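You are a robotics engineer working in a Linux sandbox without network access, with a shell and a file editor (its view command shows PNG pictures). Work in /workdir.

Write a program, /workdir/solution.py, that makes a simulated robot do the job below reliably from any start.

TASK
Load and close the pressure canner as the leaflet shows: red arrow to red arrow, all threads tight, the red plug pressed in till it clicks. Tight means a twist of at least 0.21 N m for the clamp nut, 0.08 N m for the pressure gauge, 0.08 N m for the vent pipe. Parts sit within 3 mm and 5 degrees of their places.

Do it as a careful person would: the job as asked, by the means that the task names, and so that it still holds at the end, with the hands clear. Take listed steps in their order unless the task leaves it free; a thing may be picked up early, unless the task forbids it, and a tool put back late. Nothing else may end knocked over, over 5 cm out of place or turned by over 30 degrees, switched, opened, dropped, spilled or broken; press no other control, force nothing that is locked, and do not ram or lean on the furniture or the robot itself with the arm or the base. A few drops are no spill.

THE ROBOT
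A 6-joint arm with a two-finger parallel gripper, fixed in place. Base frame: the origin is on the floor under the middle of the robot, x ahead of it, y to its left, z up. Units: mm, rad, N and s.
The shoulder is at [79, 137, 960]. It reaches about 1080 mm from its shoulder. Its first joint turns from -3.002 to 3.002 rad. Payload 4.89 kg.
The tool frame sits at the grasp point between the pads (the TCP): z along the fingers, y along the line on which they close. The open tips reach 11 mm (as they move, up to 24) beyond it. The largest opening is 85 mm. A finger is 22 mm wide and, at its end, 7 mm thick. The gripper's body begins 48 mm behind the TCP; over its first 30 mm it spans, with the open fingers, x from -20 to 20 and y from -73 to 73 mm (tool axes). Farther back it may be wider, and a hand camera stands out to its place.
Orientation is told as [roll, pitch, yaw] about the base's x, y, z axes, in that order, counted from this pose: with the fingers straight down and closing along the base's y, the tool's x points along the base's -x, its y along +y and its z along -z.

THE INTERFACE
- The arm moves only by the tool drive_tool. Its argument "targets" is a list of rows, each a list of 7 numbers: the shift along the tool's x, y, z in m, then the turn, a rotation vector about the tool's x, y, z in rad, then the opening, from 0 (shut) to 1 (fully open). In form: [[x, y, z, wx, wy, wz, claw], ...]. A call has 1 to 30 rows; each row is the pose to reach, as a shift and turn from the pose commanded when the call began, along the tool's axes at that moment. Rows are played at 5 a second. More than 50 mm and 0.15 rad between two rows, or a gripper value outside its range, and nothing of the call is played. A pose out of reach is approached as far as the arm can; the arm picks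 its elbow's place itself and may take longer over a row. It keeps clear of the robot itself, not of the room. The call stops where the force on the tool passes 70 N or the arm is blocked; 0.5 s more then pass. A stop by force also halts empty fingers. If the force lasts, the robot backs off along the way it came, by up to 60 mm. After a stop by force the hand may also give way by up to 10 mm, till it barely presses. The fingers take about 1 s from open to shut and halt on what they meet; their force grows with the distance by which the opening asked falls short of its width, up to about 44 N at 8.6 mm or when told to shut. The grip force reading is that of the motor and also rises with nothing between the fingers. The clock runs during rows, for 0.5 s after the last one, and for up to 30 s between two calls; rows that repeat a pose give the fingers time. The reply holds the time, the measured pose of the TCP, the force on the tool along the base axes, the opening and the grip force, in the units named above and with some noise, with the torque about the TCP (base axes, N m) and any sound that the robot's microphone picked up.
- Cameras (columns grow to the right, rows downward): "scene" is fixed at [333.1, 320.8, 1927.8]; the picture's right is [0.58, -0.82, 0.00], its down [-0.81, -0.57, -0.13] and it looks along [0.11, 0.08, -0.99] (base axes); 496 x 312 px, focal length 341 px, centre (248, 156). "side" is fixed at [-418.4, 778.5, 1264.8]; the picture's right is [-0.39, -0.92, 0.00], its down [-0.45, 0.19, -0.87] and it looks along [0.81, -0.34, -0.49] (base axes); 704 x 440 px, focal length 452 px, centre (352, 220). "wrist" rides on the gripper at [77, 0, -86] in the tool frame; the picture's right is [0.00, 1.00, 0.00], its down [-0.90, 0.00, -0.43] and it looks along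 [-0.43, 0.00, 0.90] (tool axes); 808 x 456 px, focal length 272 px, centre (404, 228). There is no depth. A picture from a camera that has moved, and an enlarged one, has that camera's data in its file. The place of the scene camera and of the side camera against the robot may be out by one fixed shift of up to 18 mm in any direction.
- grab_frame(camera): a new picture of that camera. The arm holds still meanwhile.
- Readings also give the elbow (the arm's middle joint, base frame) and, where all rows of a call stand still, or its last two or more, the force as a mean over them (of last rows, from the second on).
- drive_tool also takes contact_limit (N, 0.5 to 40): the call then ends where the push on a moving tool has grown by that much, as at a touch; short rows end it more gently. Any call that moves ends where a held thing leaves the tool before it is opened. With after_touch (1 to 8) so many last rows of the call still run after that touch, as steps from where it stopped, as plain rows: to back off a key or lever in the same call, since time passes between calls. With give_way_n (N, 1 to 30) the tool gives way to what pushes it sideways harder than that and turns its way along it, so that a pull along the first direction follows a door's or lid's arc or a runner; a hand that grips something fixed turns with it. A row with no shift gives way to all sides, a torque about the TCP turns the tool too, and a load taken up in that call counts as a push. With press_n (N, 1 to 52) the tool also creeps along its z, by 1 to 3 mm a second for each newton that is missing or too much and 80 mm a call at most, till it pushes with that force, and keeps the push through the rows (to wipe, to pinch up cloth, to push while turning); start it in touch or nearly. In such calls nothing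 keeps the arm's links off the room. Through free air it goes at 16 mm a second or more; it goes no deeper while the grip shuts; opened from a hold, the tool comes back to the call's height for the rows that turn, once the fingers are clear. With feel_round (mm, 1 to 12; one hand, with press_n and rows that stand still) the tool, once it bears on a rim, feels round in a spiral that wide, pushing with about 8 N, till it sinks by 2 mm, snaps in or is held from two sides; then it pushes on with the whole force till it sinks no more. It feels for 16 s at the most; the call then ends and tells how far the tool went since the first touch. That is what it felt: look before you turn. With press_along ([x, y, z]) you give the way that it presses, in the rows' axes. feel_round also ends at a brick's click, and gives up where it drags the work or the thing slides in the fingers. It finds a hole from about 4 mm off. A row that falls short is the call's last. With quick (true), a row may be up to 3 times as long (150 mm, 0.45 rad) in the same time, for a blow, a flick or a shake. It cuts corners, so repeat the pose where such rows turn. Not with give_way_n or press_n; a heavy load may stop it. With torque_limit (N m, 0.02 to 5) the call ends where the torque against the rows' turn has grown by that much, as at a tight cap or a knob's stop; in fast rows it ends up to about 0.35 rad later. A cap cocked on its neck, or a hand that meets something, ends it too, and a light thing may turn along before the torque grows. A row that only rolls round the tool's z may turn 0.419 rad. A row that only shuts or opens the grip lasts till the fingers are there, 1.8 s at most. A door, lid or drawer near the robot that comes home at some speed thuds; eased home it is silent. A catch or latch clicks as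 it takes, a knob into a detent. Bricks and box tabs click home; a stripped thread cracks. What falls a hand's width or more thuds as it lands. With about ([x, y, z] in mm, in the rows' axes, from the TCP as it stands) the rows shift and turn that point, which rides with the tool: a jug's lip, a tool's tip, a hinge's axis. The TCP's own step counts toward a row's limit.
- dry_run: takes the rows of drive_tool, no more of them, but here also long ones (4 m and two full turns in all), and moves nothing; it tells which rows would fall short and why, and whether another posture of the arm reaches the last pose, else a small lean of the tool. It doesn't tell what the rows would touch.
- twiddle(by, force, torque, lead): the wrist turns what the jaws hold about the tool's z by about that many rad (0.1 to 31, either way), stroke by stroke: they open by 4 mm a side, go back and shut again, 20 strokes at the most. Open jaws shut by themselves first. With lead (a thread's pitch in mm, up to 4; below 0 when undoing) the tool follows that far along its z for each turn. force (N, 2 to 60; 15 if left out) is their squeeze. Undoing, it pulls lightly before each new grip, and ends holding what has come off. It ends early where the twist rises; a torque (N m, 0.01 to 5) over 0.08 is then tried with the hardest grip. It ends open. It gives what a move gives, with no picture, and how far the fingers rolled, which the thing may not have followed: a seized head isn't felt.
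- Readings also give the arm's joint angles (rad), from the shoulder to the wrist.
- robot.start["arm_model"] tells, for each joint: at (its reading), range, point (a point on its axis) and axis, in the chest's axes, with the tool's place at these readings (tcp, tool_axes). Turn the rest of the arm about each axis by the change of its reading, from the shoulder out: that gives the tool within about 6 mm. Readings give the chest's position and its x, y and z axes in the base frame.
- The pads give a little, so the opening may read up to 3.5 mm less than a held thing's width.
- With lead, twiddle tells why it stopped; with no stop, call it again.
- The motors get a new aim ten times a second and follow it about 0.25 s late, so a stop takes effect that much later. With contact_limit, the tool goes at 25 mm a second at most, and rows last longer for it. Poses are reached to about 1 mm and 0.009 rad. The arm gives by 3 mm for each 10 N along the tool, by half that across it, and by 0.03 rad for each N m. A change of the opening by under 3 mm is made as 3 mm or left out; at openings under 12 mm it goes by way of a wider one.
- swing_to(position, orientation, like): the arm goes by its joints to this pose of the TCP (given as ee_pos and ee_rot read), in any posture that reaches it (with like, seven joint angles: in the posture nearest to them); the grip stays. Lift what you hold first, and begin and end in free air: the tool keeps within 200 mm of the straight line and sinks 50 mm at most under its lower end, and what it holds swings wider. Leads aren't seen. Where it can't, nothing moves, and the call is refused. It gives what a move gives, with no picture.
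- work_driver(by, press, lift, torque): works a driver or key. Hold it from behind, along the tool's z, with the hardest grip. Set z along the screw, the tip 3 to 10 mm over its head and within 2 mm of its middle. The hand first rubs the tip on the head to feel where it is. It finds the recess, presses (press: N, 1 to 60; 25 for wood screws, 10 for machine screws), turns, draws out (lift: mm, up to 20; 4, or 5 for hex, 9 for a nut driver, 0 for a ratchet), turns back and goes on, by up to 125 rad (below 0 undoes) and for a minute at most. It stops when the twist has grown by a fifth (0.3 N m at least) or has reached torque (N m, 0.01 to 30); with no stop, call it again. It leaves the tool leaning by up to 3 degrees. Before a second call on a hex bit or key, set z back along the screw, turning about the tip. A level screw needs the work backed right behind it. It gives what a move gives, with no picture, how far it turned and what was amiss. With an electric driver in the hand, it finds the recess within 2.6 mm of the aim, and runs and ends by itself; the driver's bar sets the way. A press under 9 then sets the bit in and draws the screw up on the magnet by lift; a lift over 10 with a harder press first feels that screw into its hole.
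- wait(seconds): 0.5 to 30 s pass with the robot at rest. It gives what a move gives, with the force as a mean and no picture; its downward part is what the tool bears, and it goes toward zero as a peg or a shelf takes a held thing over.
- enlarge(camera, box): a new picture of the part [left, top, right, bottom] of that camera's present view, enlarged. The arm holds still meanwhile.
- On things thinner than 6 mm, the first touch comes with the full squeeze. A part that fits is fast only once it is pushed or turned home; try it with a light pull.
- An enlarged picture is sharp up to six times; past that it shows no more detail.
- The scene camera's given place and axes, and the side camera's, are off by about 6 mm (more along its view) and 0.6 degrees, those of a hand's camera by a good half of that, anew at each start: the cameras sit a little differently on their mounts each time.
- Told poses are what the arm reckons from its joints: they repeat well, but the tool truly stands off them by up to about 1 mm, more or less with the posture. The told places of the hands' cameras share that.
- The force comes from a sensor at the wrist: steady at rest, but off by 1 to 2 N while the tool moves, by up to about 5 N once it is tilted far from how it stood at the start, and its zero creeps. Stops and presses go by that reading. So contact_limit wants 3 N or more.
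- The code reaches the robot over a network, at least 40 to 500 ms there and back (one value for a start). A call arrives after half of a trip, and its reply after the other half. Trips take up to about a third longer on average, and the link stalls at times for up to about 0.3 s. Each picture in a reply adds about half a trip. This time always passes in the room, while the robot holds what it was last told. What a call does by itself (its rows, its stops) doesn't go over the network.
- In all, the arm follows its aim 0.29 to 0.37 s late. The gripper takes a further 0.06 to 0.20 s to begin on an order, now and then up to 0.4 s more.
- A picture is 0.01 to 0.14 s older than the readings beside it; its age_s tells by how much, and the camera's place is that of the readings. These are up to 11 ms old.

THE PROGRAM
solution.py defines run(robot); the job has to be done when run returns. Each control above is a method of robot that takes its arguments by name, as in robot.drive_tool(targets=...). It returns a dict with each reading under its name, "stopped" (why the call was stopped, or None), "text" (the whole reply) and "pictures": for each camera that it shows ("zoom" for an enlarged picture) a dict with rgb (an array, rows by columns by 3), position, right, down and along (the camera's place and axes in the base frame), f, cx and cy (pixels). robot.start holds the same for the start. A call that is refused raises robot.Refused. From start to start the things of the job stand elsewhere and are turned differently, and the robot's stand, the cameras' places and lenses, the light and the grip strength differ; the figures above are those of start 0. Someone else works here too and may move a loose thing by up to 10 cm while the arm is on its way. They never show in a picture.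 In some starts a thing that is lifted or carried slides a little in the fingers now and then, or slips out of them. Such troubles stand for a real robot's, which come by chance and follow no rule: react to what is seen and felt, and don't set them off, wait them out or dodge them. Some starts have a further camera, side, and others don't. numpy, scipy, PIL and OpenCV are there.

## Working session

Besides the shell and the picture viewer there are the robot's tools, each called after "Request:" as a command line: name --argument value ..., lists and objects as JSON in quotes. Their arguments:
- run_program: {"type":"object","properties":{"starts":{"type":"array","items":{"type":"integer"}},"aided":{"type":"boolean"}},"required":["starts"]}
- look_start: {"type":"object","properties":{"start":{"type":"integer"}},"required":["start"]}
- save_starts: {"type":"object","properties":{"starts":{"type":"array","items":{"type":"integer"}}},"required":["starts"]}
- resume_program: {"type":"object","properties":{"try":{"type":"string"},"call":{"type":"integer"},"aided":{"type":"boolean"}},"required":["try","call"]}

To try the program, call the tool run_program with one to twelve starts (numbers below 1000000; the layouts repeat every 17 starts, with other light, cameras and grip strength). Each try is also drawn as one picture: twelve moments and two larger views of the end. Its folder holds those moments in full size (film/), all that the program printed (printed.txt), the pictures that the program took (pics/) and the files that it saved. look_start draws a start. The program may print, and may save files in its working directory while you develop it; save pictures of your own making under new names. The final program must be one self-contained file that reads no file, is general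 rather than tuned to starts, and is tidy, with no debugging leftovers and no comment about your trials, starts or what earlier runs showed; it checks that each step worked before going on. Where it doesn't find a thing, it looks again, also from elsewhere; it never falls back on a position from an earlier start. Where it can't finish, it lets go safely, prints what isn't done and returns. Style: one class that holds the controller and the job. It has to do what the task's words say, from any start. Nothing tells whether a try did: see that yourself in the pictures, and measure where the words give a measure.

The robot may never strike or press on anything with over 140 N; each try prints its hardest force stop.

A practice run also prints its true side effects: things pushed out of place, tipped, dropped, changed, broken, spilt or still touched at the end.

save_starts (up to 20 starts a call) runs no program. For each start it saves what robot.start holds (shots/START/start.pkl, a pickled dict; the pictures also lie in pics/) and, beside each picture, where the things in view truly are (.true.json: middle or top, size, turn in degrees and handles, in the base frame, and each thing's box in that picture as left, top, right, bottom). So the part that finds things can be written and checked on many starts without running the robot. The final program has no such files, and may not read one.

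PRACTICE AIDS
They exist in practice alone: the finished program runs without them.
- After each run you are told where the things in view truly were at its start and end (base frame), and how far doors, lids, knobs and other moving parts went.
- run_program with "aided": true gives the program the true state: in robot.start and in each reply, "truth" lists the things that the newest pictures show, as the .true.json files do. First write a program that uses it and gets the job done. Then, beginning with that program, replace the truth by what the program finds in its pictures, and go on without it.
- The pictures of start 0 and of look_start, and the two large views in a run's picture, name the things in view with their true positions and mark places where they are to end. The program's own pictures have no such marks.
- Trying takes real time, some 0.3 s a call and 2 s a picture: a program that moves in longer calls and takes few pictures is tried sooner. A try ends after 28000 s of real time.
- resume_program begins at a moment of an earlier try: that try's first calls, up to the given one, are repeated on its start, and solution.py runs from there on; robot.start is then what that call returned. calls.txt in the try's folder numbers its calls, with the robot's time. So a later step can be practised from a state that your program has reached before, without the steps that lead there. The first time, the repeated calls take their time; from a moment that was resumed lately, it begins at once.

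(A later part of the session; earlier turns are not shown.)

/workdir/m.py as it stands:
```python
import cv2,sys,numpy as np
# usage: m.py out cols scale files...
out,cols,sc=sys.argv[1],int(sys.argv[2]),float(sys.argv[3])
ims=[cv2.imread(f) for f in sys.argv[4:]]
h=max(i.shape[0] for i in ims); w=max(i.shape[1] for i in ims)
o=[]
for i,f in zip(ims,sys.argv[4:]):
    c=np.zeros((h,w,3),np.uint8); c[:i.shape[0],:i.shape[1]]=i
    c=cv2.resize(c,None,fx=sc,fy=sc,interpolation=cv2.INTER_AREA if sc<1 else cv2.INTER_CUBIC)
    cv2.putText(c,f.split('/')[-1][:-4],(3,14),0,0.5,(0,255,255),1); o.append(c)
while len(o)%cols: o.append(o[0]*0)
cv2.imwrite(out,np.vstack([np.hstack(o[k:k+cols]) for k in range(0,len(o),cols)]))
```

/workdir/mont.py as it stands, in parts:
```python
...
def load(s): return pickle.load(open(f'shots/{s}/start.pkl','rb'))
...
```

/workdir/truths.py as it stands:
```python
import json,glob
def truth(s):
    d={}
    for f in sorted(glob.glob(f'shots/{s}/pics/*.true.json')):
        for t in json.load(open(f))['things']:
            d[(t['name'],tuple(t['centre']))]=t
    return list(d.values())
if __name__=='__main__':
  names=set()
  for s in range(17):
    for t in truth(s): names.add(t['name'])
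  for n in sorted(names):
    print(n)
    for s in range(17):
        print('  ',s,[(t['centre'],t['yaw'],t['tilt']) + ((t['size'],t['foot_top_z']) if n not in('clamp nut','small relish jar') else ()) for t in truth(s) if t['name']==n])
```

Request:
resume_program --try "runs/004_start0" --call 146 --aided true

```text
start 0: the program ran to its end; ended at 590 s after 148 calls; force stops 0; side effects: none; picture: runs/006_start0/film.png
truly, at the start (base frame, mm): canner pot middle [514.0, 494.0, 800.0], turned -44.0 degrees; jar rack middle [725.0, 346.0, 779.0], turned -51.0 degrees; small relish jar middle [464.0, 281.0, 770.0], turned -38.0 degrees; small relish jar middle [606.0, 156.0, 770.0], turned 6.0 degrees; small relish jar middle [668.0, 89.0, 770.0], turned -95.0 degrees; small relish jar middle [796.0, 49.0, 770.0], turned -3.0 degrees; canner lid middle [291.0, 680.0, 761.0], turned -49.0 degrees; regulator weight middle [574.0, 697.0, 748.0], turned -154.0 degrees; clamp nut middle [48.0, 745.0, 743.0], turned 107.0 degrees; clamp nut middle [223.0, 535.0, 743.0], turned 115.0 degrees; clamp nut middle [286.0, 451.0, 743.0], turned -170.0 degrees; clamp nut middle [420.0, 366.0, 743.0], turned 88.0 degrees; pressure gauge middle [926.0, 250.0, 756.0], turned 148.0 degrees; vent pipe middle [732.0, 152.0, 745.0], turned -130.0 degrees; safety plug middle [638.0, 246.0, 746.0], turned 5.0 degrees
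truly, at the end (base frame, mm): canner pot middle [513.0, 493.0, 800.0], turned -44.0 degrees; small relish jar middle [693.0, 198.0, 770.0], turned -2.0 degrees; canner lid middle [521.0, 502.0, 860.0], turned -44.0 degrees; regulator weight middle [537.0, 442.0, 879.0], turned -63.0 degrees; clamp nut middle [48.0, 745.0, 743.0], turned 107.0 degrees; clamp nut middle [223.0, 535.0, 743.0], turned 115.0 degrees; clamp nut middle [286.0, 451.0, 743.0], turned -170.0 degrees; clamp nut middle [523.0, 383.0, 858.0], turned 41.0 degrees; pressure gauge middle [565.0, 548.0, 880.0], turned -179.0 degrees; vent pipe middle [732.0, 152.0, 745.0], turned -130.0 degrees; safety plug middle [638.0, 246.0, 746.0], turned 5.0 degrees; leaflet middle [804.0, 699.0, 868.0], turned -49.0 degrees; fittings holder middle [817.0, 237.0, 745.0], turned -45.0 degrees
: [0.91, 0.15, 0.72]']
    T pressure gauge [565.0, 548.0, 880.0] -179.0 0 [859.0, 901.0]
    T safety plug [638.0, 246.0, 746.0] 5.0 0 [735.0, 756.0]
521.3 grip: p[637.5, 246.0, 781.2] r[-0.005, 0.004, 0.803] F[1.0, 0.0, 0.2] M[0.02, 0.14, -0.02] w0.0 gf34.1 q6 -0.614 None ['mean force: [0.92, 0.17, 0.36]']
    T safety plug [638.0, 246.0, 746.0] 5.0 0 [735.0, 756.0]
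545.3 feel: p[459.3, 517.3, 890.6] r[-0.005, -0.004, 0.805] F[2.9, -1.2, 8.2] M[-0.04, 0.15, -0.02] w0.0 gf34.3 q6 -0.096 None ['mean force: [1.56, -1.25, 7.97]', 'the tool went since the first touch: [-1.1, -0.6, -0.1]']
    T safety plug [638.0, 246.0, 746.0] 5.0 0 [735.0, 756.0]
547.8 grip: p[459.3, 517.3, 890.7] r[-0.005, -0.004, 0.805] F[1.1, 0.0, 0.4] M[-0.01, 0.14, -0.02] w40.0 gf0.0 q6 -0.096 None ['mean force: [1.29, -0.04, 0.82]']
    T safety plug [638.0, 246.0, 746.0] 5.0 0 [735.0, 756.0]
    T regulator weight [574.0, 697.0, 748.0] -154.0 0 [735.0, 761.0]
558.8 grip: p[573.7, 696.9, 764.7] r[0.002, -0.004, -0.798] F[1.3, 0.4, 0.8] M[0.0, 0.15, -0.01] w31.6 gf44.3 q6 1.578 None ['mean force: [1.09, 0.29, 0.62]']
    T regulator weight [539.0, 440.0, 921.0] -62.0 1 [908.0, 934.0]
    T vent pipe [732.0, 152.0, 745.0] -130.0 90 [735.0, 756.0]
585.8 feel: p[536.9, 442.6, 896.2] r[-0.003, 0.004, 0.794] F[0.2, -0.1, 5.5] M[0.01, 0.07, 0.0] w31.6 gf43.9 q6 -0.251 None ['mean force: [0.82, -0.09, 4.5]', 'the tool went since the first touch: [-2.1, 1.8, 0.0]']
    T regulator weight [537.0, 442.0, 879.0] -63.0 0 [866.0, 893.0]
588.2 grip: p[536.9, 442.6, 896.3] r[-0.004, 0.005, 0.792] F[0.7, 0.4, 0.8] M[-0.05, 0.07, -0.02] w49.7 gf0.0 q6 -0.251 None ['mean force: [0.65, 0.27, 0.69]']
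    T canner pot [513.0, 493.0, 800.0] -44.0 0 [735.0, 866.0]
    T small relish jar [693.0, 198.0, 770.0] -2.0 0 [735.0, 805.0]
    T canner lid [521.0, 502.0, 860.0] -44.0 0 [833.0, 888.0]
    T regulator weight [537.0, 442.0, 879.0] -63.0 0 [866.0, 892.0]
    T clamp nut [48.0, 745.0, 743.0] 107.0 0 [735.0, 752.0]
    T clamp nut [223.0, 535.0, 743.0] 115.0 0 [735.0, 752.0]
    T clamp nut [286.0, 451.0, 743.0] -170.0 0 [735.0, 752.0]
    T clamp nut [523.0, 383.0, 858.0] 41.0 0 [850.0, 867.0]
    T pressure gauge [565.0, 548.0, 880.0] -179.0 0 [859.0, 901.0]
    T vent pipe [732.0, 152.0, 745.0] -130.0 90 [735.0, 756.0]
    T safety plug [638.0, 246.0, 746.0] 5.0 0 [735.0, 756.0]
    T leaflet [804.0, 699.0, 868.0] -49.0 0 [735.0, 1000.0]
    T fittings holder [817.0, 237.0, 745.0] -45.0 0 [735.0, 755.0]
```

```bash
cd /workdir; d=$(ls -d runs/*|tail -1); grep -v "743.0" $d/printed.txt | sed -e "s/: the force on the tool changed.*//" -e "s/'stopped in.*//" -e "s/; the commanded pose[a-z ',]*//" -e "s/\['mean force: \[[^]]*\]'//" -e 's/, /,/g' | cut -c1-230 | head -120
```

```text
227.3 grip: p[522.1,502.6,897.4] r[-0.002,-0.002,0.804] F[1.8,-0.2,0.1] M[0.02,0.25,0.01] w60.8 gf0.1 q6 -0.175 None ]
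233.3 grip: p[419.4,366.1,762.4] r[0.0,0.005,0.803] F[1.6,0.5,0.6] M[-0.08,0.25,0.0] w31.2 gf43.3 q6 -0.272 None ]
240.5 feel: p[522.9,383.3,884.8] r[-0.003,0.007,0.798] F[1.5,0.5,0.8] M[-0.12,0.1,0.06] w30.8 gf43.6 q6 -0.328 stopped in row 3: it sank and bears again,or is held from two sides,'the tool went since the first touch: [-1.1,-0.2,-7
245.5 regrip: p[522.7,383.5,884.8] r[-0.002,0.0,-2.96] F[1.8,1.3,0.7] M[0.01,0.28,0.03] w30.8 gf11.0 q6 -2.857 None ]
249.1 turn: p[523.2,383.4,883.8] r[0.002,0.0,-2.375] F[0.4,0.8,0.4] M[-0.03,0.17,0.04] w30.4 gf10.1 q6 2.843 None []
255.3 regrip: p[523.2,383.6,883.9] r[-0.003,-0.002,-2.97] F[1.0,0.5,0.3] M[0.01,0.17,0.0] w30.4 gf8.4 q6 -2.847 None ]
258.8 turn: p[523.2,383.5,882.8] r[-0.002,0.003,-2.386] F[0.3,0.8,0.3] M[0.0,0.1,0.02] w30.4 gf7.6 q6 2.852 None []
265.2 regrip: p[522.2,383.5,882.6] r[0.002,-0.002,-2.967] F[0.8,2.7,0.6] M[0.01,0.17,-0.03] w30.4 gf10.0 q6 -2.847 None ]
268.8 turn: p[523.0,383.3,881.7] r[0.0,0.0,-2.388] F[0.5,0.9,0.3] M[-0.02,0.13,0.04] w30.4 gf8.4 q6 2.854 None []
274.9 regrip: p[522.3,383.5,881.7] r[0.004,-0.002,-2.964] F[0.7,2.6,0.4] M[-0.02,0.15,-0.05] w30.4 gf9.3 q6 -2.852 None ]
278.5 turn: p[522.9,383.2,880.8] r[0.0,0.002,-2.383] F[4.2,2.7,0.4] M[0.02,0.16,0.03] w30.4 gf8.8 q6 2.848 None []
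284.9 regrip: p[522.4,383.4,880.6] r[0.002,-0.002,-2.967] F[1.4,1.7,0.0] M[0.07,0.27,-0.02] w30.4 gf9.2 q6 -2.848 None ]
288.4 turn: p[523.0,383.4,879.5] r[-0.002,0.0,-2.388] F[3.8,3.1,0.3] M[0.0,0.17,0.0] w30.0 gf8.0 q6 2.854 None []
295.2 regrip: p[522.5,383.4,879.5] r[0.002,0.0,-2.965] F[0.6,2.4,0.5] M[0.08,0.18,-0.03] w30.8 gf10.3 q6 -2.848 None ]
298.8 turn: p[522.9,383.4,878.3] r[0.0,-0.002,-2.379] F[3.3,3.3,0.0] M[-0.03,0.14,0.03] w30.0 gf8.8 q6 2.845 None []
305.2 regrip: p[522.1,383.4,878.4] r[0.004,0.002,-2.965] F[1.0,2.4,0.9] M[0.04,0.2,-0.02] w30.4 gf9.6 q6 -2.848 None ]
308.2 turn: p[522.8,383.3,877.1] r[0.002,0.002,-1.008] F[-1.1,-0.4,2.2] M[-0.16,0.42,0.03] w30.4 gf9.8 q6 1.473 stopped in row 13: the torque grew by the amount asked[
    T clamp nut [523.0,383.0,858.0] 51.0 0 [850.0,867.0]
309.6 more: p[522.6,383.7,877.3] r[0.002,0.0,-1.0] F[1.2,-0.5,0.2] M[-0.05,0.2,0.3] w30.4 gf40.0 q6 1.468 None []
310.7 more: p[522.6,383.7,877.3] r[0.002,0.0,-1.077] F[2.0,0.2,0.3] M[-0.18,0.22,0.3] w30.4 gf40.3 q6 1.545 None []
311.9 more: p[522.7,383.7,877.2] r[0.002,0.0,-1.157] F[0.0,2.3,0.2] M[0.0,0.2,0.36] w30.4 gf39.9 q6 1.625 None []
313.2 grip: p[522.7,383.8,877.3] r[0.0,0.0,-1.168] F[1.2,0.1,0.1] M[-0.03,0.19,0.01] w41.2 gf0.0 q6 1.635 None ]
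    T clamp nut [523.0,383.0,858.0] 41.0 0 [850.0,867.0]
325.2 pipe down: p[729.3,147.6,821.4] r[-0.024,0.805,-2.284] F[0.1,-1.3,5.8] M[0.32,0.22,0.2] w39.3 gf1.0 q6 2.215 stopped in row 1
326.7 grip: p[729.3,147.9,820.3] r[-0.002,0.791,-2.269] F[1.1,-0.7,1.0] M[0.03,0.22,0.14] w0.0 gf32.5 q6 2.211 None ]
328.5 lifted: p[727.9,148.6,962.4] r[0.009,0.784,-2.262] F[0.9,-0.9,0.0] M[0.13,0.12,0.13] w0.0 gf32.4 q6 2.213 None []
    T vent pipe [732.0,152.0,745.0] -130.0 90 [735.0,756.0]
    T canner lid [522.0,502.0,860.0] -44.0 1 [833.0,888.0]
    T vent pipe [732.0,152.0,745.0] -130.0 90 [735.0,756.0]
355.8 feel: p[532.3,429.0,891.0] r[0.0,-0.785,1.22] F[1.3,-2.9,5.9] M[0.13,0.11,0.17] w0.0 gf32.1 q6 -0.747 None ,'the tool went since the first touch: [-1.0,4.0,-0.1]']
    T vent pipe [732.0,152.0,745.0] -130.0 90 [735.0,756.0]
358.0 grip: p[532.4,429.0,891.1] r[0.002,-0.786,1.218] F[0.5,-1.1,1.1] M[0.05,0.11,0.12] w40.0 gf0.0 q6 -0.747 None ]
    T vent pipe [732.0,152.0,745.0] -130.0 90 [735.0,756.0]
    T vent pipe [732.0,152.0,745.0] -130.0 90 [735.0,756.0]
365.2 at pipe: p[539.0,440.5,895.5] r[0.0,0.005,0.796] F[1.0,-0.2,0.7] M[0.03,0.15,0.01] w40.0 gf0.1 q6 -0.258 None []
370.0 regrip: p[540.1,441.6,895.8] r[-0.002,-0.003,-2.894] F[1.1,-0.1,0.6] M[0.0,0.15,0.0] w18.9 gf0.0 q6 -2.852 None ]
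373.6 turn: p[539.9,441.5,894.6] r[-0.002,0.0,-2.311] F[0.9,0.1,0.8] M[-0.02,0.14,0.0] w18.9 gf0.1 q6 2.847 None []
379.8 regrip: p[539.8,440.4,894.0] r[0.0,0.0,-2.897] F[0.8,0.0,0.4] M[0.02,0.15,0.0] w18.9 gf0.0 q6 -2.85 None ]
383.3 turn: p[540.0,440.6,893.2] r[0.002,0.0,-2.316] F[1.0,0.0,0.4] M[0.01,0.15,-0.01] w18.9 gf0.0 q6 2.852 None []
389.7 regrip: p[540.0,440.9,893.0] r[0.002,0.0,-2.894] F[1.2,0.2,-0.2] M[-0.02,0.17,0.0] w18.9 gf0.2 q6 -2.852 None ]
393.3 turn: p[540.1,440.9,892.3] r[-0.003,-0.002,-2.313] F[1.3,-0.2,0.4] M[0.02,0.2,-0.03] w18.9 gf0.1 q6 2.848 None []
399.5 regrip: p[539.9,441.0,892.4] r[-0.002,0.005,-2.895] F[1.5,-0.2,0.4] M[-0.01,0.2,0.0] w18.9 gf0.1 q6 -2.852 None ]
403.1 turn: p[539.6,440.9,890.8] r[0.002,-0.002,-2.313] F[1.2,0.2,0.6] M[-0.02,0.19,-0.02] w18.9 gf0.5 q6 2.85 None []
409.3 regrip: p[539.9,441.7,890.9] r[0.0,0.005,-2.899] F[0.7,0.2,0.8] M[-0.04,0.09,0.01] w18.9 gf0.1 q6 -2.847 None ]
412.8 turn: p[539.8,440.9,890.6] r[0.002,0.002,-2.316] F[-0.1,-1.1,3.9] M[-0.04,0.21,0.0] w19.2 gf0.2 q6 2.852 None []
419.2 regrip: p[540.2,441.5,890.6] r[-0.005,0.005,-2.896] F[1.2,-0.9,2.5] M[0.05,0.17,-0.03] w18.9 gf0.0 q6 -2.852 None ]
420.4 turn: p[539.9,442.0,890.6] r[-0.003,-0.003,2.773] F[0.5,0.7,0.4] M[-0.1,0.12,0.07] w19.2 gf0.3 q6 -2.238 stopped in row 4: the torque grew by the amount asked[
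    T vent pipe [732.0,152.0,745.0] -130.0 90 [735.0,756.0]
421.8 more: p[539.9,441.6,890.6] r[-0.005,-0.003,2.772] F[1.1,-0.1,0.7] M[0.01,0.16,-0.02] w0.0 gf33.7 q6 -2.238 None []
422.9 more: p[539.9,441.6,890.7] r[-0.005,-0.004,2.689] F[1.4,-0.3,0.4] M[0.02,0.19,0.0] w0.0 gf33.8 q6 -2.154 None []
424.1 more: p[539.9,441.6,890.7] r[-0.005,-0.004,2.611] F[1.2,0.0,0.2] M[0.0,0.19,-0.01] w0.0 gf34.1 q6 -2.075 None []
425.2 more: p[539.8,441.6,890.7] r[-0.005,-0.003,2.527] F[1.5,-0.1,0.2] M[0.03,0.21,0.0] w0.0 gf33.9 q6 -1.991 None []
426.4 more: p[539.8,441.7,890.7] r[-0.006,-0.004,2.447] F[1.0,-0.4,0.2] M[0.05,0.14,-0.03] w0.0 gf34.8 q6 -1.913 None []
427.9 grip: p[539.8,441.7,890.7] r[-0.006,-0.004,2.447] F[1.2,-0.3,0.1] M[0.03,0.17,-0.02] w32.8 gf0.1 q6 -1.913 None ]
    T vent pipe [732.0,152.0,745.0] -130.0 90 [735.0,756.0]
    T pressure gauge [926.0,250.0,756.0] 148.0 0 [735.0,777.0]
440.0 grip: p[925.6,250.2,780.1] r[0.005,0.0,0.297] F[1.4,0.0,1.0] M[-0.03,0.18,-0.01] w44.9 gf42.5 q6 -0.166 None ]
    T pressure gauge [567.0,548.0,893.0] 176.0 0 [872.0,914.0]
464.9 feel: p[565.5,549.1,907.7] r[0.004,-0.009,0.787] F[9.3,8.4,0.9] M[0.14,0.0,0.01] w44.9 gf40.6 q6 -0.143 None ,'the tool went since the first touch: [-1.3,0.8,0.8]']
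    T pressure gauge [566.0,549.0,884.0] 176.0 1 [862.0,905.0]
470.5 regrip: p[563.1,548.4,906.8] r[0.003,-0.004,-2.788] F[0.3,5.4,1.9] M[0.06,0.2,-0.02] w44.9 gf11.5 q6 -2.848 None ]
475.3 turn: p[565.2,547.3,905.2] r[0.0,-0.002,-2.199] F[6.6,3.7,0.2] M[0.13,0.1,0.01] w44.5 gf10.8 q6 2.843 None []
481.7 regrip: p[564.1,547.5,905.0] r[0.012,-0.005,-2.794] F[2.7,-2.7,1.0] M[-0.14,0.16,-0.01] w44.5 gf13.1 q6 -2.84 None ]
485.3 turn: p[564.8,547.1,903.4] r[-0.002,-0.01,-2.215] F[3.9,-4.3,0.7] M[-0.1,0.14,0.01] w44.5 gf11.7 q6 2.859 None []
492.2 regrip: p[565.9,548.4,904.1] r[0.009,0.002,-2.787] F[4.2,-5.6,1.8] M[-0.08,0.17,0.0] w44.9 gf12.8 q6 -2.847 None ]
495.8 turn: p[565.5,548.4,902.4] r[0.005,-0.004,-2.201] F[3.7,-3.7,0.6] M[-0.04,0.27,-0.01] w44.5 gf11.4 q6 2.848 None []
502.6 regrip: p[566.2,548.4,903.3] r[0.002,0.001,-2.789] F[4.4,-6.7,2.5] M[-0.14,0.16,-0.01] w44.5 gf14.0 q6 -2.847 None ]
504.4 turn: p[564.9,549.8,903.2] r[-0.012,0.0,1.709] F[0.6,3.4,1.0] M[0.12,-0.08,0.01] w44.5 gf13.6 q6 -1.059 stopped in row 6: the torque grew by the amount asked[
    T pressure gauge [565.0,548.0,880.0] -159.0 0 [859.0,901.0]
505.7 more: p[564.9,549.6,903.4] r[-0.012,-0.002,1.737] F[0.6,5.9,1.5] M[0.1,-0.02,0.03] w44.5 gf41.1 q6 -1.087 None []
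506.9 more: p[565.1,549.6,903.5] r[-0.012,-0.001,1.654] F[0.4,6.0,1.6] M[0.07,-0.04,0.06] w44.5 gf41.3 q6 -1.007 None []
508.1 more: p[565.2,549.7,903.4] r[-0.01,-0.002,1.578] F[2.0,3.7,1.7] M[0.11,0.0,0.08] w44.5 gf41.5 q6 -0.93 None []
509.2 more: p[565.4,549.7,903.3] r[-0.01,-0.002,1.499] F[2.0,3.7,1.7] M[0.13,0.0,0.09] w44.5 gf41.3 q6 -0.852 None []
510.4 more: p[565.4,549.6,903.3] r[-0.011,-0.002,1.417] F[1.9,3.8,1.8] M[0.09,-0.03,0.12] w44.5 gf41.9 q6 -0.77 None []
512.0 grip: p[565.4,549.6,903.3] r[-0.011,-0.002,1.419] F[0.9,-0.1,0.6] M[0.0,0.12,-0.03] w54.0 gf0.1 q6 -0.77 None ]
    T pressure gauge [565.0,548.0,880.0] -179.0 0 [859.0,901.0]
    T safety plug [638.0,246.0,746.0] 5.0 0 [735.0,756.0]
521.3 grip: p[637.5,246.0,781.2] r[-0.005,0.004,0.803] F[1.0,0.0,0.2] M[0.02,0.14,-0.02] w0.0 gf34.1 q6 -0.614 None ]
    T safety plug [638.0,246.0,746.0] 5.0 0 [735.0,756.0]
545.3 feel: p[459.3,517.3,890.6] r[-0.005,-0.004,0.805] F[2.9,-1.2,8.2] M[-0.04,0.15,-0.02] w0.0 gf34.3 q6 -0.096 None ,'the tool went since the first touch: [-1.1,-0.6,-0.1]']
    T safety plug [638.0,246.0,746.0] 5.0 0 [735.0,756.0]
547.8 grip: p[459.3,517.3,890.7] r[-0.005,-0.004,0.805] F[1.1,0.0,0.4] M[-0.01,0.14,-0.02] w40.0 gf0.0 q6 -0.096 None ]
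    T safety plug [638.0,246.0,746.0] 5.0 0 [735.0,756.0]
    T regulator weight [574.0,697.0,748.0] -154.0 0 [735.0,761.0]
558.8 grip: p[573.7,696.9,764.7] r[0.002,-0.004,-0.798] F[1.3,0.4,0.8] M[0.0,0.15,-0.01] w31.6 gf44.3 q6 1.578 None ]
    T regulator weight [539.0,440.0,921.0] -62.0 1 [908.0,934.0]
    T vent pipe [732.0,152.0,745.0] -130.0 90 [735.0,756.0]
585.8 feel: p[536.9,442.6,896.2] r[-0.003,0.004,0.794] F[0.2,-0.1,5.5] M[0.01,0.07,0.0] w31.6 gf43.9 q6 -0.251 None ,'the tool went since the first touch: [-2.1,1.8,0.0]']
    T regulator weight [537.0,442.0,879.0] -63.0 0 [866.0,893.0]
588.2 grip: p[536.9,442.6,896.3] r[-0.004,0.005,0.792] F[0.7,0.4,0.8] M[-0.05,0.07,-0.02] w49.7 gf0.0 q6 -0.251 None ]
    T canner pot [513.0,493.0,800.0] -44.0 0 [735.0,866.0]
    T small relish jar [693.0,198.0,770.0] -2.0 0 [735.0,805.0]
    T canner lid [521.0,502.0,860.0] -44.0 0 [833.0,888.0]
    T regulator weight [537.0,442.0,879.0] -63.0 0 [866.0,892.0]
    T clamp nut [523.0,383.0,858.0] 41.0 0 [850.0,867.0]
    T pressure gauge [565.0,548.0,880.0] -179.0 0 [859.0,901.0]
    T vent pipe [732.0,152.0,745.0] -130.0 90 [735.0,756.0]
    T safety plug [638.0,246.0,746.0] 5.0 0 [735.0,756.0]
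    T leaflet [804.0,699.0,868.0] -49.0 0 [735.0,1000.0]
    T fittings holder [817.0,237.0,745.0] -45.0 0 [735.0,755.0]
```

```bash
cd /workdir
cat > motion.py <<'E'
import numpy as np
import cv2
from scipy.spatial.transform import Rotation

UP = np.array([0.0, 0.0, 1.0])
TOOL_DOWN = np.diag([-1.0, 1.0, -1.0])
def unit(v):
    return np.asarray(v, float) / np.linalg.norm(v)
def wrap(angle, period=2 * np.pi):
    return (angle + period / 2) % period - period / 2
def turn(vector):
    return Rotation.from_rotvec(vector).as_matrix()
def turn_of(matrix):
    return Rotation.from_matrix(matrix).as_rotvec()
def pose(position=(0, 0, 0), axes=np.eye(3)):
    frame = np.eye(4)
    frame[:3, :3], frame[:3, 3] = axes, position
    return frame
def apply(frame, points):
    return np.asarray(points, float) @ frame[:3, :3].T + frame[:3, 3]
def shifted(frame, shift):
    return pose(frame[:3, 3] + shift, frame[:3, :3])
def polar(radius, angle, z=0.0):
    return np.array([radius * np.cos(angle), radius * np.sin(angle), z])
class Base:
    def __init__(self, robot):
        self.robot = robot
        self.reply = robot.start
        self.aim = self.tool()
        self.opening = 85.0
        model = robot.start["arm_model"]
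        points, axes = np.array(model["point"]), np.array(model["axis"])
        self.hub = points[0] + robot.start["chest position"]
        self.arm_length = np.linalg.norm(np.cross(points[3] - points[1], axes[1])) + np.linalg.norm(np.cross(points[4] - points[3], axes[1]))
        self.side_offset = (model["tcp"] - points[0]) @ axes[1]
        self.wrist_offset = abs((points[6] - points[5]) @ axes[5])
        self.hand_length = (model["tcp"] - points[5]) @ axes[6]
    def tool(self):
        return pose(self.reply["ee_pos"], Rotation.from_euler("xyz", self.reply["ee_rot"]).as_matrix() @ TOOL_DOWN)
    def wrist(self, position, along):
        centre = position - self.hand_length * along - self.hub
        heading = np.arctan2(centre[1], centre[0]) - np.arcsin(min(1, self.side_offset / np.hypot(*centre[:2])))
        side = polar(1, heading + np.pi / 2)
        outward = unit(np.cross(along, side))
        slack = self.arm_length - np.linalg.norm(centre - self.side_offset * side - self.wrist_offset * outward)
        return np.column_stack([-outward, np.cross(along, -outward), along]), slack
    def posture(self, frame):
        axes, slack = self.wrist(frame[:3, 3], frame[:3, 2])
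        return np.arctan2(frame[:3, 0] @ axes[:, 1], frame[:3, 0] @ axes[:, 0]), slack
    def rolled(self, position, along, roll):
        return pose(position, self.wrist(position, along)[0] @ turn(roll * UP))
    def move(self, goal, step=45, astep=0.12, quick=False):
        a, b = self.aim, goal
        ra, rb = self.posture(a)[0], self.posture(b)[0]
        at = lambda t: self.rolled(a[:3, 3] + t * (b[:3, 3] - a[:3, 3]), unit(a[:3, 2] + t * (b[:3, 2] - a[:3, 2])), ra + t * (rb - ra))
        fine = [at(t) for t in np.linspace(0, 1, 9)]
        ang = 8 * max(np.linalg.norm(turn_of(p[:3, :3].T @ q[:3, :3])) for p, q in zip(fine, fine[1:]))
        n = int(np.ceil(max(np.linalg.norm(b[:3, 3] - a[:3, 3]) / step, ang / astep, 1)))
        path = [at(k / n) for k in range(1, n + 1)]
        while path:
            rows = []
            for p in path[:29]:
                d = np.linalg.inv(self.aim) @ p
                w = turn_of(d[:3, :3])
                if np.linalg.norm(w) > 2.6: break
                rows.append([*(d[:3, 3] / 1000), *w, self.opening / 85]); last = p
            path = path[len(rows):]
            self.reply = self.robot.drive_tool(targets=rows + rows[-1:], quick=quick)
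            self.aim = last
            if self.reply["stopped"]:
                print('STOP', self.reply["stopped"]); self.aim = self.tool(); return
E
cat motion.py > solution.py; cat >> solution.py <<'E'
import pickle,time
CAM=np.array([77,0,-86.]); T=735.
def run(robot):
    b=Base(robot); print(b.hub,b.arm_length,b.side_offset,b.wrist_offset,b.hand_length,b.posture(b.aim),robot.start['joint angles'])
    truth={}; pics={}
    def keep(r):
        for t in r['truth']: truth[(t['name'],tuple(t['centre']))]=t
    keep(robot.start)
    def view(P,dist,off,roll=0,lean=0):
        P=np.array(P,float); out=unit([P[0]-60,P[1],0])
        for l in np.arange(lean,1.0,0.05):
            along=out*np.sin(l)-UP*np.cos(l); f=b.rolled(P,along,roll)
            for _ in range(3):
                f=b.rolled(P-f[:3,:3]@(CAM+dist*np.array([-np.sin(off),0,np.cos(off)])),along,roll)
            if b.posture(f)[1]>20: break
        hi=max(f[2,3],b.aim[2,3])
        b.move(f,step=90,astep=0.3,quick=True)
        e=np.linalg.inv(b.aim)@b.tool(); print(round(b.reply['time'],1),np.round(e[:3,3],1),np.round(turn_of(e[:3,:3]),3),round(l,2),np.round(b.posture(f),2),b.reply['joint angles'][6])
    def shot(name,P=None,half=None):
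        if P is None: r=robot.grab_frame(camera='wrist'); p=r['pictures']['wrist']
        else:
            f=b.tool(); d=apply(np.linalg.inv(f),P)-CAM; z=d@[-0.4314,0,0.9022]
            u,v=404+272*d[1]/z,228+272*(d@[-0.9022,0,-0.4314])/z
            h=min(228,max(38,half*272/z)); w=h*808/456; u=np.clip(u,w,808-w); v=np.clip(v,h,456-h)
            r=robot.enlarge(camera='wrist',box=[int(u-w),int(v-h),int(u+w),int(v+h)]); p=r['pictures']['zoom']
        keep(r); p=dict(p); p['tool']=b.tool(); p['width']=b.reply['width']; pics[name]=p
    for k,(rad,az) in enumerate(((560,5),(560,45),(560,85),(850,85),(850,50),(850,15))):
        view(polar(rad,np.radians(az),T)+[60,0,0],450,0.2); shot(f's{k}')
    get=lambda n:[np.array(t['centre']) for t in truth.values() if t['name']==n]
    pot=[t for t in truth.values() if t['name']=='canner pot'][0]
    pc=np.array([*pot['centre'][:2],T+105])+polar(11.9,np.radians(pot['yaw']+90))
    for k,(roll,lean) in enumerate(((-2.6,0),(-0.9,-0.1),(0,0.45),(0.9,-0.1),(2.6,0.3))):
        view(pc,290,0.25,roll,lean); shot(f'c{k}',pc,145)
    for n,d,h in (('clamp nut',250,40),('regulator weight',290,40),('canner lid',300,135),('jar rack',290,110),('safety plug',260,40),('small relish jar',260,60),('vent pipe',260,40),('pressure gauge',260,40)):
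        g=get(n)
        if not g: continue
        view(g[0],d,0.25); shot(n.split()[-1],g[0],h)
        if n in('vent pipe','pressure gauge'):
            view(g[0],d-30,0.35,1.2); shot(n.split()[-1]+'2',g[0],h)
    pickle.dump((pics,list(truth.values())),open('data.pkl','wb'))
E
```

```text
(no output)
```

Request:
run_program --starts '[0,10,11,14]' --aided true

```text
start 0: the program ran to its end; ended at 48 s after 44 calls; force stops 0; side effects: none; picture: runs/007_start0/film.png
truly, at the start (base frame, mm): canner pot middle [514.0, 494.0, 800.0], turned -44.0 degrees; jar rack middle [725.0, 346.0, 779.0], turned -51.0 degrees; small relish jar middle [464.0, 281.0, 770.0], turned -38.0 degrees; small relish jar middle [606.0, 156.0, 770.0], turned 6.0 degrees; small relish jar middle [668.0, 89.0, 770.0], turned -95.0 degrees; small relish jar middle [796.0, 49.0, 770.0], turned -3.0 degrees; canner lid middle [291.0, 680.0, 761.0], turned -49.0 degrees; regulator weight middle [574.0, 697.0, 748.0], turned -154.0 degrees; clamp nut middle [48.0, 745.0, 743.0], turned 107.0 degrees; clamp nut middle [223.0, 535.0, 743.0], turned 115.0 degrees; clamp nut middle [286.0, 451.0, 743.0], turned -170.0 degrees; clamp nut middle [420.0, 366.0, 743.0], turned 88.0 degrees; pressure gauge middle [926.0, 250.0, 756.0], turned 148.0 degrees; vent pipe middle [732.0, 152.0, 745.0], turned -130.0 degrees; safety plug middle [638.0, 246.0, 746.0], turned 5.0 degrees
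truly, at the end (base frame, mm): canner pot middle [514.0, 494.0, 800.0], turned -44.0 degrees; jar rack middle [725.0, 346.0, 779.0], turned -51.0 degrees; small relish jar middle [464.0, 281.0, 770.0], turned -38.0 degrees; small relish jar middle [606.0, 156.0, 770.0], turned 6.0 degrees; small relish jar middle [668.0, 89.0, 770.0], turned -95.0 degrees; small relish jar middle [796.0, 49.0, 770.0], turned -3.0 degrees; canner lid middle [291.0, 680.0, 761.0], turned -49.0 degrees; regulator weight middle [574.0, 697.0, 748.0], turned -154.0 degrees; clamp nut middle [48.0, 745.0, 743.0], turned 107.0 degrees; clamp nut middle [223.0, 535.0, 743.0], turned 115.0 degrees; clamp nut middle [286.0, 451.0, 743.0], turned -170.0 degrees; clamp nut middle [420.0, 366.0, 743.0], turned 88.0 degrees; pressure gauge middle [926.0, 250.0, 756.0], turned 148.0 degrees; vent pipe middle [732.0, 152.0, 745.0], turned -130.0 degrees; safety plug middle [638.0, 246.0, 746.0], turned 5.0 degrees; fittings holder middle [817.0, 237.0, 745.0], turned -45.0 degrees
[6.010e+01 1.000e-01 9.601e+02] 816.9786573505094 133.72116 99.98830999999996 242.08636000000004 (np.float64(-0.13736994707354577), np.float64(266.411273143936)) [-0.138, -0.021, 0.0, 1.665, 1.646, 1.573, -0.14]
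1.2 [-0.2  0.1  0.3] [ 0.002 -0.002 -0.004] 0.0 [ -0.  247.4] -0.003
3.3 [ 0.2 -0.2 -0.3] [0.004 0.002 0.001] 0.0 [  0.   247.43] 0.002
5.5 [ 0.3  0.8 -0.6] [ 0.  0. -0.] 0.0 [ -0.  247.4] 0.0
7.4 [ 0.2  0.  -0.4] [ 0.001  0.002 -0.001] 0.05 [ 0.   30.01] -0.002
9.7 [ 0.4 -1.4 -0.9] [-0.006  0.002  0.004] 0.05 [ 0.   30.04] 0.002
12.0 [-0.1 -0.9 -0.6] [-0.004  0.002 -0.001] 0.05 [-0.   30.03] -0.005
16.3 [-0.   0.1 -1. ] [0.002 0.002 0.002] 0.0 [ -2.6  168.69] -2.599
18.6 [ 0.7  0.3 -0.4] [ 0.003 -0.002 -0.001] -0.1 [ -0.9  118.74] -0.902
20.5 [ 0.3 -0.3 -0.1] [ 0.    -0.     0.002] 0.45 [  0.   363.98] 0.002
22.4 [ 0.3 -0.7 -0.4] [-0.002 -0.006 -0.001] -0.1 [  0.9  120.03] 0.899
24.7 [-0.4  0.4 -0.6] [ 0.003  0.    -0.001] 0.3 [  2.6  305.23] 2.597
29.2 [ 0.5  0.1 -0.2] [ 0.    -0.002  0.002] 0.0 [  0.   144.06] 0.002
31.8 [ 0.5 -0.3 -0.8] [ 0.     0.    -0.002] 0.0 [ 0.   23.65] -0.002
33.7 [ 0.5 -0.1 -0.4] [ 0.    -0.005  0.002] 0.0 [  0.   160.23] 0.002
36.4 [-0.4 -0.4 -0.1] [0. 0. 0.] 0.0 [ -0.   125.15] 0.0
37.9 [-0.5 -0.3 -0.3] [ 0.     0.    -0.002] 0.0 [  0.   256.07] -0.003
39.4 [-0.1 -0.4 -0.1] [ 0.    -0.005  0.002] 0.0 [ -0.  373.6] 0.0
41.4 [-0.5 -0.1 -0.4] [-0.002 -0.002 -0.001] 0.0 [ -0.   197.73] -0.002
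43.4 [-0.2  1.   0.2] [-0.    -0.002 -0.001] 0.0 [  1.2 220.5] 1.199
45.5 [-0.3  0.7 -0.4] [0.004 0.002 0.001] 0.1 [ 0.   29.72] 0.002
47.4 [0.1 0.8 0. ] [-0.     0.002  0.001] 0.05 [ 1.2  27.87] 1.201

start 10: the program ran to its end; ended at 60 s after 44 calls; force stops 0; side effects: none; picture: runs/007_start10/film.png
truly, at the start (base frame, mm): canner pot middle [554.0, 568.0, 800.0], turned -41.0 degrees; jar rack middle [803.0, 386.0, 779.0], turned -47.0 degrees; small relish jar middle [664.0, 285.0, 770.0], turned 156.0 degrees; small relish jar middle [784.0, 214.0, 770.0], turned 136.0 degrees; small relish jar middle [890.0, 137.0, 770.0], turned -151.0 degrees; small relish jar middle [1044.0, 250.0, 770.0], turned 118.0 degrees; canner lid middle [398.0, 813.0, 761.0], turned 126.0 degrees; regulator weight middle [733.0, 626.0, 748.0], turned -30.0 degrees; clamp nut middle [291.0, 653.0, 743.0], turned 128.0 degrees; clamp nut middle [454.0, 411.0, 743.0], turned -41.0 degrees; clamp nut middle [227.0, 709.0, 743.0], turned 72.0 degrees; clamp nut middle [338.0, 528.0, 743.0], turned 101.0 degrees; pressure gauge middle [955.0, 338.0, 768.0], turned -38.0 degrees; vent pipe middle [1019.0, 357.0, 745.0], turned 95.0 degrees; safety plug middle [914.0, 221.0, 746.0], turned -3.0 degrees
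truly, at the end (base frame, mm): canner pot middle [554.0, 568.0, 800.0], turned -41.0 degrees; jar rack middle [803.0, 386.0, 779.0], turned -47.0 degrees; small relish jar middle [664.0, 285.0, 770.0], turned 156.0 degrees; small relish jar middle [784.0, 214.0, 770.0], turned 136.0 degrees; small relish jar middle [890.0, 137.0, 770.0], turned -151.0 degrees; small relish jar middle [1044.0, 250.0, 770.0], turned 118.0 degrees; canner lid middle [398.0, 813.0, 761.0], turned 126.0 degrees; regulator weight middle [733.0, 626.0, 748.0], turned -30.0 degrees; clamp nut middle [291.0, 653.0, 743.0], turned 128.0 degrees; clamp nut middle [454.0, 411.0, 743.0], turned -41.0 degrees; clamp nut middle [227.0, 709.0, 743.0], turned 72.0 degrees; clamp nut middle [338.0, 528.0, 743.0], turned 101.0 degrees; pressure gauge middle [955.0, 338.0, 768.0], turned -38.0 degrees; vent pipe middle [1019.0, 357.0, 745.0], turned 95.0 degrees; safety plug middle [914.0, 221.0, 746.0], turned -3.0 degrees; fittings holder middle [918.0, 290.0, 745.0], turned -38.0 degrees
[ 60.   0. 960.] 816.929467349458 134.35915000000003 100.02292 242.01392 (np.float64(0.02335835645785349), np.float64(319.72120142633383)) [0.024, -0.073, 0.0, 1.834, 1.761, 1.569, 0.024]
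1.4 [ 0.2 -0.3 -0.4] [-0.002  0.    -0.005] 0.0 [ -0.  247.4] -0.005
4.2 [ 0.7 -0.1  0.4] [ 0.003 -0.002  0.006] 0.0 [ -0.  247.4] 0.007
7.6 [ 0.3 -0.7  0.2] [-0.    -0.002 -0.002] 0.0 [  0.  247.4] -0.002
9.9 [ 0.5 -0.4  1.1] [0.003 0.003 0.003] 0.05 [ 0.   29.98] 0.003
12.6 [-0.5 -1.2  0.1] [-0.002  0.     0.001] 0.05 [ 0.   29.98] 0.0
15.4 [-0.6 -1.2 -0.3] [-0.003  0.    -0.001] 0.05 [ 0.   29.98] -0.002
20.3 [0.4 0.2 0.3] [ 0.     0.    -0.004] 0.0 [-2.6 94.9] -2.604
23.9 [0.2 0.  0. ] [ 0.002 -0.001 -0.001] -0.1 [-0.9  44.16] -0.901
26.3 [ 0.7  0.3 -0.6] [ 0.001 -0.002  0.001] 0.45 [ -0.   289.67] 0.002
28.6 [ 0.3 -0.2  0.2] [ 0.001 -0.001 -0.002] -0.1 [ 0.9  45.35] 0.899
31.5 [-0.6 -0.3  0. ] [-0.003 -0.001 -0.004] 0.3 [  2.6  231.85] 2.597
36.3 [0.1 0.3 0.2] [ 0.005  0.002 -0.003] 0.0 [  0.  195.3] 0.0
39.0 [ 0.3 -0.5  0.3] [ 0.002  0.    -0.002] 0.15 [ 0.   39.65] -0.002
41.6 [0.6 0.9 0.8] [-0.001  0.002 -0.001] 0.05 [-0.   28.35] 0.0
44.6 [ 0.1 -1.3  0.2] [-0.003 -0.     0.004] 0.0 [-0.   41.77] 0.003
46.9 [-0.2 -0.8  0.5] [-0.002  0.    -0.001] 0.05 [ 0.   29.91] -0.002
49.2 [ 0.2 -0.4  0.4] [ 0.    -0.002  0.001] 0.0 [ -0.   209.62] 0.002
51.6 [ 0.6 -0.2  0.5] [-0.002  0.001 -0.003] 0.4 [-0.   33.23] -0.003
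54.0 [-0.4 -0.1 -0.2] [ 0.003 -0.     0.001] 0.4 [ 1.2  36.46] 1.201
56.6 [ 0.4 -0.   0.3] [ 0.002 -0.003 -0.001] 0.25 [ 0.   35.02] 0.0
59.0 [ 0.1 -0.3 -0.2] [ 0.003 -0.003 -0.002] 0.2 [ 1.2  27.96] 1.199

start 11: the program ran to its end; ended at 54 s after 44 calls; force stops 0; side effects: none; picture: runs/007_start11/film.png
truly, at the start (base frame, mm): canner pot middle [467.0, 535.0, 800.0], turned -42.0 degrees; jar rack middle [701.0, 340.0, 779.0], turned -40.0 degrees; small relish jar middle [529.0, 303.0, 770.0], turned -60.0 degrees; small relish jar middle [638.0, 202.0, 770.0], turned -51.0 degrees; small relish jar middle [713.0, 123.0, 770.0], turned -52.0 degrees; small relish jar middle [901.0, 113.0, 770.0], turned -132.0 degrees; canner lid middle [290.0, 823.0, 761.0], turned 120.0 degrees; regulator weight middle [343.0, 419.0, 748.0], turned -34.0 degrees; clamp nut middle [226.0, 557.0, 743.0], turned -67.0 degrees; clamp nut middle [154.0, 569.0, 743.0], turned -179.0 degrees; clamp nut middle [114.0, 631.0, 743.0], turned 40.0 degrees; clamp nut middle [281.0, 447.0, 743.0], turned -16.0 degrees; pressure gauge middle [987.0, 349.0, 751.0], turned 102.0 degrees; vent pipe middle [804.0, 433.0, 745.0], turned 112.0 degrees; safety plug middle [535.0, 154.0, 746.0], turned 136.0 degrees
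truly, at the end (base frame, mm): canner pot middle [467.0, 535.0, 800.0], turned -42.0 degrees; jar rack middle [701.0, 340.0, 779.0], turned -40.0 degrees; small relish jar middle [529.0, 303.0, 770.0], turned -60.0 degrees; small relish jar middle [638.0, 202.0, 770.0], turned -51.0 degrees; small relish jar middle [713.0, 123.0, 770.0], turned -52.0 degrees; small relish jar middle [901.0, 113.0, 770.0], turned -132.0 degrees; canner lid middle [290.0, 823.0, 761.0], turned 120.0 degrees; regulator weight middle [343.0, 419.0, 748.0], turned -34.0 degrees; clamp nut middle [226.0, 557.0, 743.0], turned -67.0 degrees; clamp nut middle [154.0, 569.0, 743.0], turned -179.0 degrees; clamp nut middle [114.0, 631.0, 743.0], turned 40.0 degrees; clamp nut middle [281.0, 447.0, 743.0], turned -16.0 degrees; pressure gauge middle [987.0, 349.0, 751.0], turned 102.0 degrees; vent pipe middle [804.0, 433.0, 745.0], turned 112.0 degrees; safety plug middle [535.0, 154.0, 746.0], turned 136.0 degrees; fittings holder middle [889.0, 288.0, 745.0], turned -51.0 degrees
[ 6.020e+01 -1.000e-01  9.601e+02] 816.9988983603573 133.91152 99.95469 242.05057 (np.float64(-0.011371943342034568), np.float64(272.5924679024889)) [-0.012, -0.014, 0.0, 1.684, 1.67, 1.571, -0.012]
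1.5 [-0.4 -0.7  0.3] [ 0.  0. -0.] 0.0 [  0.   247.52] -0.003
3.9 [0.5 0.3 0. ] [ 0.002 -0.    -0.003] 0.0 [ -0.   247.43] -0.002
6.4 [ 0.6 -0.1  0.9] [0.006 0.001 0.001] 0.0 [ -0.   247.31] 0.003
8.6 [0.5 0.2 1. ] [ 0.002 -0.001 -0.   ] 0.05 [ 0.   29.88] 0.002
11.3 [ 0.1 -1.1  0.6] [-0.004  0.002  0.001] 0.05 [-0. 30.] -0.002
13.9 [ 0.1 -1.2 -0.3] [-0.001  0.     0.002] 0.05 [ 0.  30.1] 0.0
19.0 [-0.8  0.3  0.3] [-0.    -0.001 -0.004] 0.0 [ -2.6  167.54] -2.604
21.6 [ 0.4 -0.1  0.6] [-0.002  0.    -0.001] -0.1 [ -0.9  117.57] -0.902
23.8 [ 0.8 -0.4 -0.1] [-0.005  0.002 -0.002] 0.45 [  0.   362.81] -0.005
26.0 [ 0.2 -0.5  0.7] [0.002 0.001 0.003] -0.1 [  0.9  118.86] 0.902
28.7 [-0.3  0.6 -0. ] [0.001 0.004 0.003] 0.3 [  2.6  304.08] 2.601
33.2 [ 0.6 -0.3  0.2] [ 0.    -0.002  0.004] 0.0 [ -0.   303.19] 0.002
35.3 [ 0.7 -0.7  0.1] [-0.002  0.002 -0.003] 0.0 [  0.   364.33] -0.007
37.7 [0.6 0.3 0.6] [0.004 0.002 0.   ] 0.0 [-0.   30.17] 0.0
40.8 [ 0.4 -1.2 -0.3] [-0.004 -0.004 -0.004] 0.0 [ -0.   147.83] -0.007
42.8 [ 0.3 -0.8 -0.6] [ 0.    -0.003  0.   ] 0.0 [  0.   378.24] -0.002
44.6 [ 0.2  0.1 -0.2] [ 0.004 -0.    -0.   ] 0.0 [  0.   312.82] 0.0
46.9 [ 0.3 -0.5  0.3] [0.001 0.    0.001] 0.0 [-0.   30.05] 0.0
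49.1 [-0.5 -0.3  0.5] [0.003 0.    0.   ] 0.0 [ 1.2  50.87] 1.199
51.4 [-0.1 -1.   0.1] [ 0.    -0.    -0.004] 0.3 [ 0.   25.68] -0.003
53.6 [-0.7  0.  -0.4] [ 0.002  0.001 -0.002] 0.3 [ 1.2  34.03] 1.196

start 14: the program ran to its end; ended at 69 s after 44 calls; force stops 0; side effects: none; picture: runs/007_start14/film.png
truly, at the start (base frame, mm): canner pot middle [513.0, 503.0, 800.0], turned -49.0 degrees; jar rack middle [760.0, 362.0, 779.0], turned 136.0 degrees; small relish jar middle [701.0, 36.0, 770.0], turned 38.0 degrees; small relish jar middle [597.0, 265.0, 770.0], turned -87.0 degrees; small relish jar middle [656.0, 178.0, 770.0], turned -76.0 degrees; small relish jar middle [743.0, 111.0, 770.0], turned -143.0 degrees; canner lid middle [357.0, 757.0, 761.0], turned 137.0 degrees; regulator weight middle [279.0, 492.0, 748.0], turned 32.0 degrees; clamp nut middle [137.0, 642.0, 743.0], turned 85.0 degrees; clamp nut middle [38.0, 698.0, 743.0], turned -139.0 degrees; clamp nut middle [223.0, 560.0, 743.0], turned 93.0 degrees; clamp nut middle [267.0, 631.0, 743.0], turned -154.0 degrees; pressure gauge middle [912.0, 164.0, 756.0], turned 176.0 degrees; vent pipe middle [902.0, 233.0, 750.0], turned -25.0 degrees; safety plug middle [576.0, 194.0, 746.0], turned 127.0 degrees
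truly, at the end (base frame, mm): canner pot middle [513.0, 503.0, 800.0], turned -49.0 degrees; jar rack middle [760.0, 362.0, 779.0], turned 136.0 degrees; small relish jar middle [701.0, 36.0, 770.0], turned 38.0 degrees; small relish jar middle [597.0, 265.0, 770.0], turned -87.0 degrees; small relish jar middle [656.0, 178.0, 770.0], turned -76.0 degrees; small relish jar middle [743.0, 111.0, 770.0], turned -143.0 degrees; canner lid middle [357.0, 757.0, 761.0], turned 137.0 degrees; regulator weight middle [279.0, 492.0, 748.0], turned 32.0 degrees; clamp nut middle [137.0, 642.0, 743.0], turned 85.0 degrees; clamp nut middle [38.0, 698.0, 743.0], turned -139.0 degrees; clamp nut middle [223.0, 560.0, 743.0], turned 93.0 degrees; clamp nut middle [267.0, 631.0, 743.0], turned -154.0 degrees; pressure gauge middle [912.0, 164.0, 756.0], turned 176.0 degrees; vent pipe middle [902.0, 233.0, 750.0], turned -25.0 degrees; safety plug middle [576.0, 194.0, 746.0], turned 127.0 degrees; fittings holder middle [836.0, 229.0, 745.0], turned -49.0 degrees
[ 60.2   0.  960. ] 817.0106688774736 133.5409 99.97694000000004 242.06378999999998 (np.float64(0.35038762217736735), np.float64(355.01323848212405)) [0.351, -0.133, 0.0, 1.943, 1.81, 1.573, 0.351]
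2.1 [ 0.4 -0.4 -0.3] [ 0.002  0.004 -0.002] 0.0 [  0.   247.41] -0.002
5.0 [ 0.4  0.2 -0.5] [ 0.002 -0.002  0.001] 0.0 [ -0.   247.37] 0.002
8.8 [-0.7 -0.9  0.1] [ 0.     0.004 -0.002] 0.0 [ -0.   247.27] -0.003
11.6 [-0.4 -1.   0.2] [0.001 0.004 0.002] 0.05 [ 0.   29.89] 0.002
15.7 [-0.4  0.4 -0.4] [-0.003  0.     0.002] 0.05 [-0.   29.99] 0.002
18.8 [ 1.3 -0.2  0.1] [-0.001 -0.005 -0.004] 0.05 [ 0.   30.05] -0.003
25.1 [-0.3  0.   0.1] [ 0.002 -0.    -0.001] 0.0 [ -2.6  163.39] -2.601
28.2 [ 0.1 -0.6  0.2] [ 0.    -0.002 -0.001] -0.1 [ -0.9  113.37] -0.902
30.9 [-0.3  0.4 -0.1] [-0.002  0.003  0.001] 0.45 [  0.   358.64] 0.0
33.6 [-0.2 -0.2 -0.1] [0.002 0.001 0.001] -0.1 [  0.9  114.66] 0.901
36.7 [ 0.3 -0.  -0.5] [0.003 0.002 0.004] 0.3 [  2.6  299.96] 2.602
42.1 [-0.3 -0.6 -0.2] [ 0.002  0.002 -0.001] 0.0 [ -0.   239.98] -0.002
44.7 [ 0.  -0.5 -0. ] [-0.     0.002  0.005] 0.0 [  0.   334.41] 0.002
47.4 [ 0.5 -0.1 -0. ] [ 0.     0.    -0.001] 0.0 [-0.   69.88] -0.002
50.9 [-0.  -0.6 -0.3] [-0.004  0.003  0.   ] 0.0 [-0.   88.75] -0.003
53.5 [ 0.6 -0.4 -0.1] [-0.002 -0.004  0.003] 0.0 [ -0.   329.41] 0.002
56.9 [ 0.2  0.6 -0.9] [ 0.    -0.003  0.002] 0.0 [  0.   234.25] 0.002
60.5 [-0.6 -0.4 -0.5] [ 0.001  0.    -0.001] 0.05 [-0.   37.36] 0.0
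63.3 [-0.1 -0.2 -0.4] [0.    0.    0.005] 0.0 [ 1.2  37.18] 1.204
66.0 [-0.1 -0.3 -0.5] [-0.002 -0.002 -0.001] 0.0 [ 0.   20.64] -0.003
68.7 [-0.  -0.3 -0.1] [ 0.    -0.002  0.002] 0.0 [ 1.2  41.84] 1.203
```

```bash
cd /workdir; ls -d runs/*
```

```text
runs/002_start0
runs/003_start0
runs/004_start0
runs/005_start0
runs/006_start0
runs/007_start0
runs/007_start10
runs/007_start11
runs/007_start14
```

```bash
cd /workdir; python3 - <<'E'
import pickle,cv2,numpy as np
D={s:pickle.load(open(f'runs/007_start{s}/data.pkl','rb'))[0] for s in (0,10,11,14)}
L=[(0,'s0'),(10,'s1'),(11,'s2'),(14,'s5'),(10,'s5'),(11,'s4'),(10,'gauge'),(11,'gauge'),(14,'pipe'),(10,'pipe2'),(11,'gauge2'),(14,'pipe2')]
ims=[cv2.resize(D[s][n]['rgb'][::-1,::-1,::-1],(566,319),interpolation=cv2.INTER_AREA) for s,n in L]
cv2.imwrite('v/a.png',np.vstack([np.hstack(ims[k:k+3]) for k in range(0,12,3)]))
E
```

```text
(no output)
```

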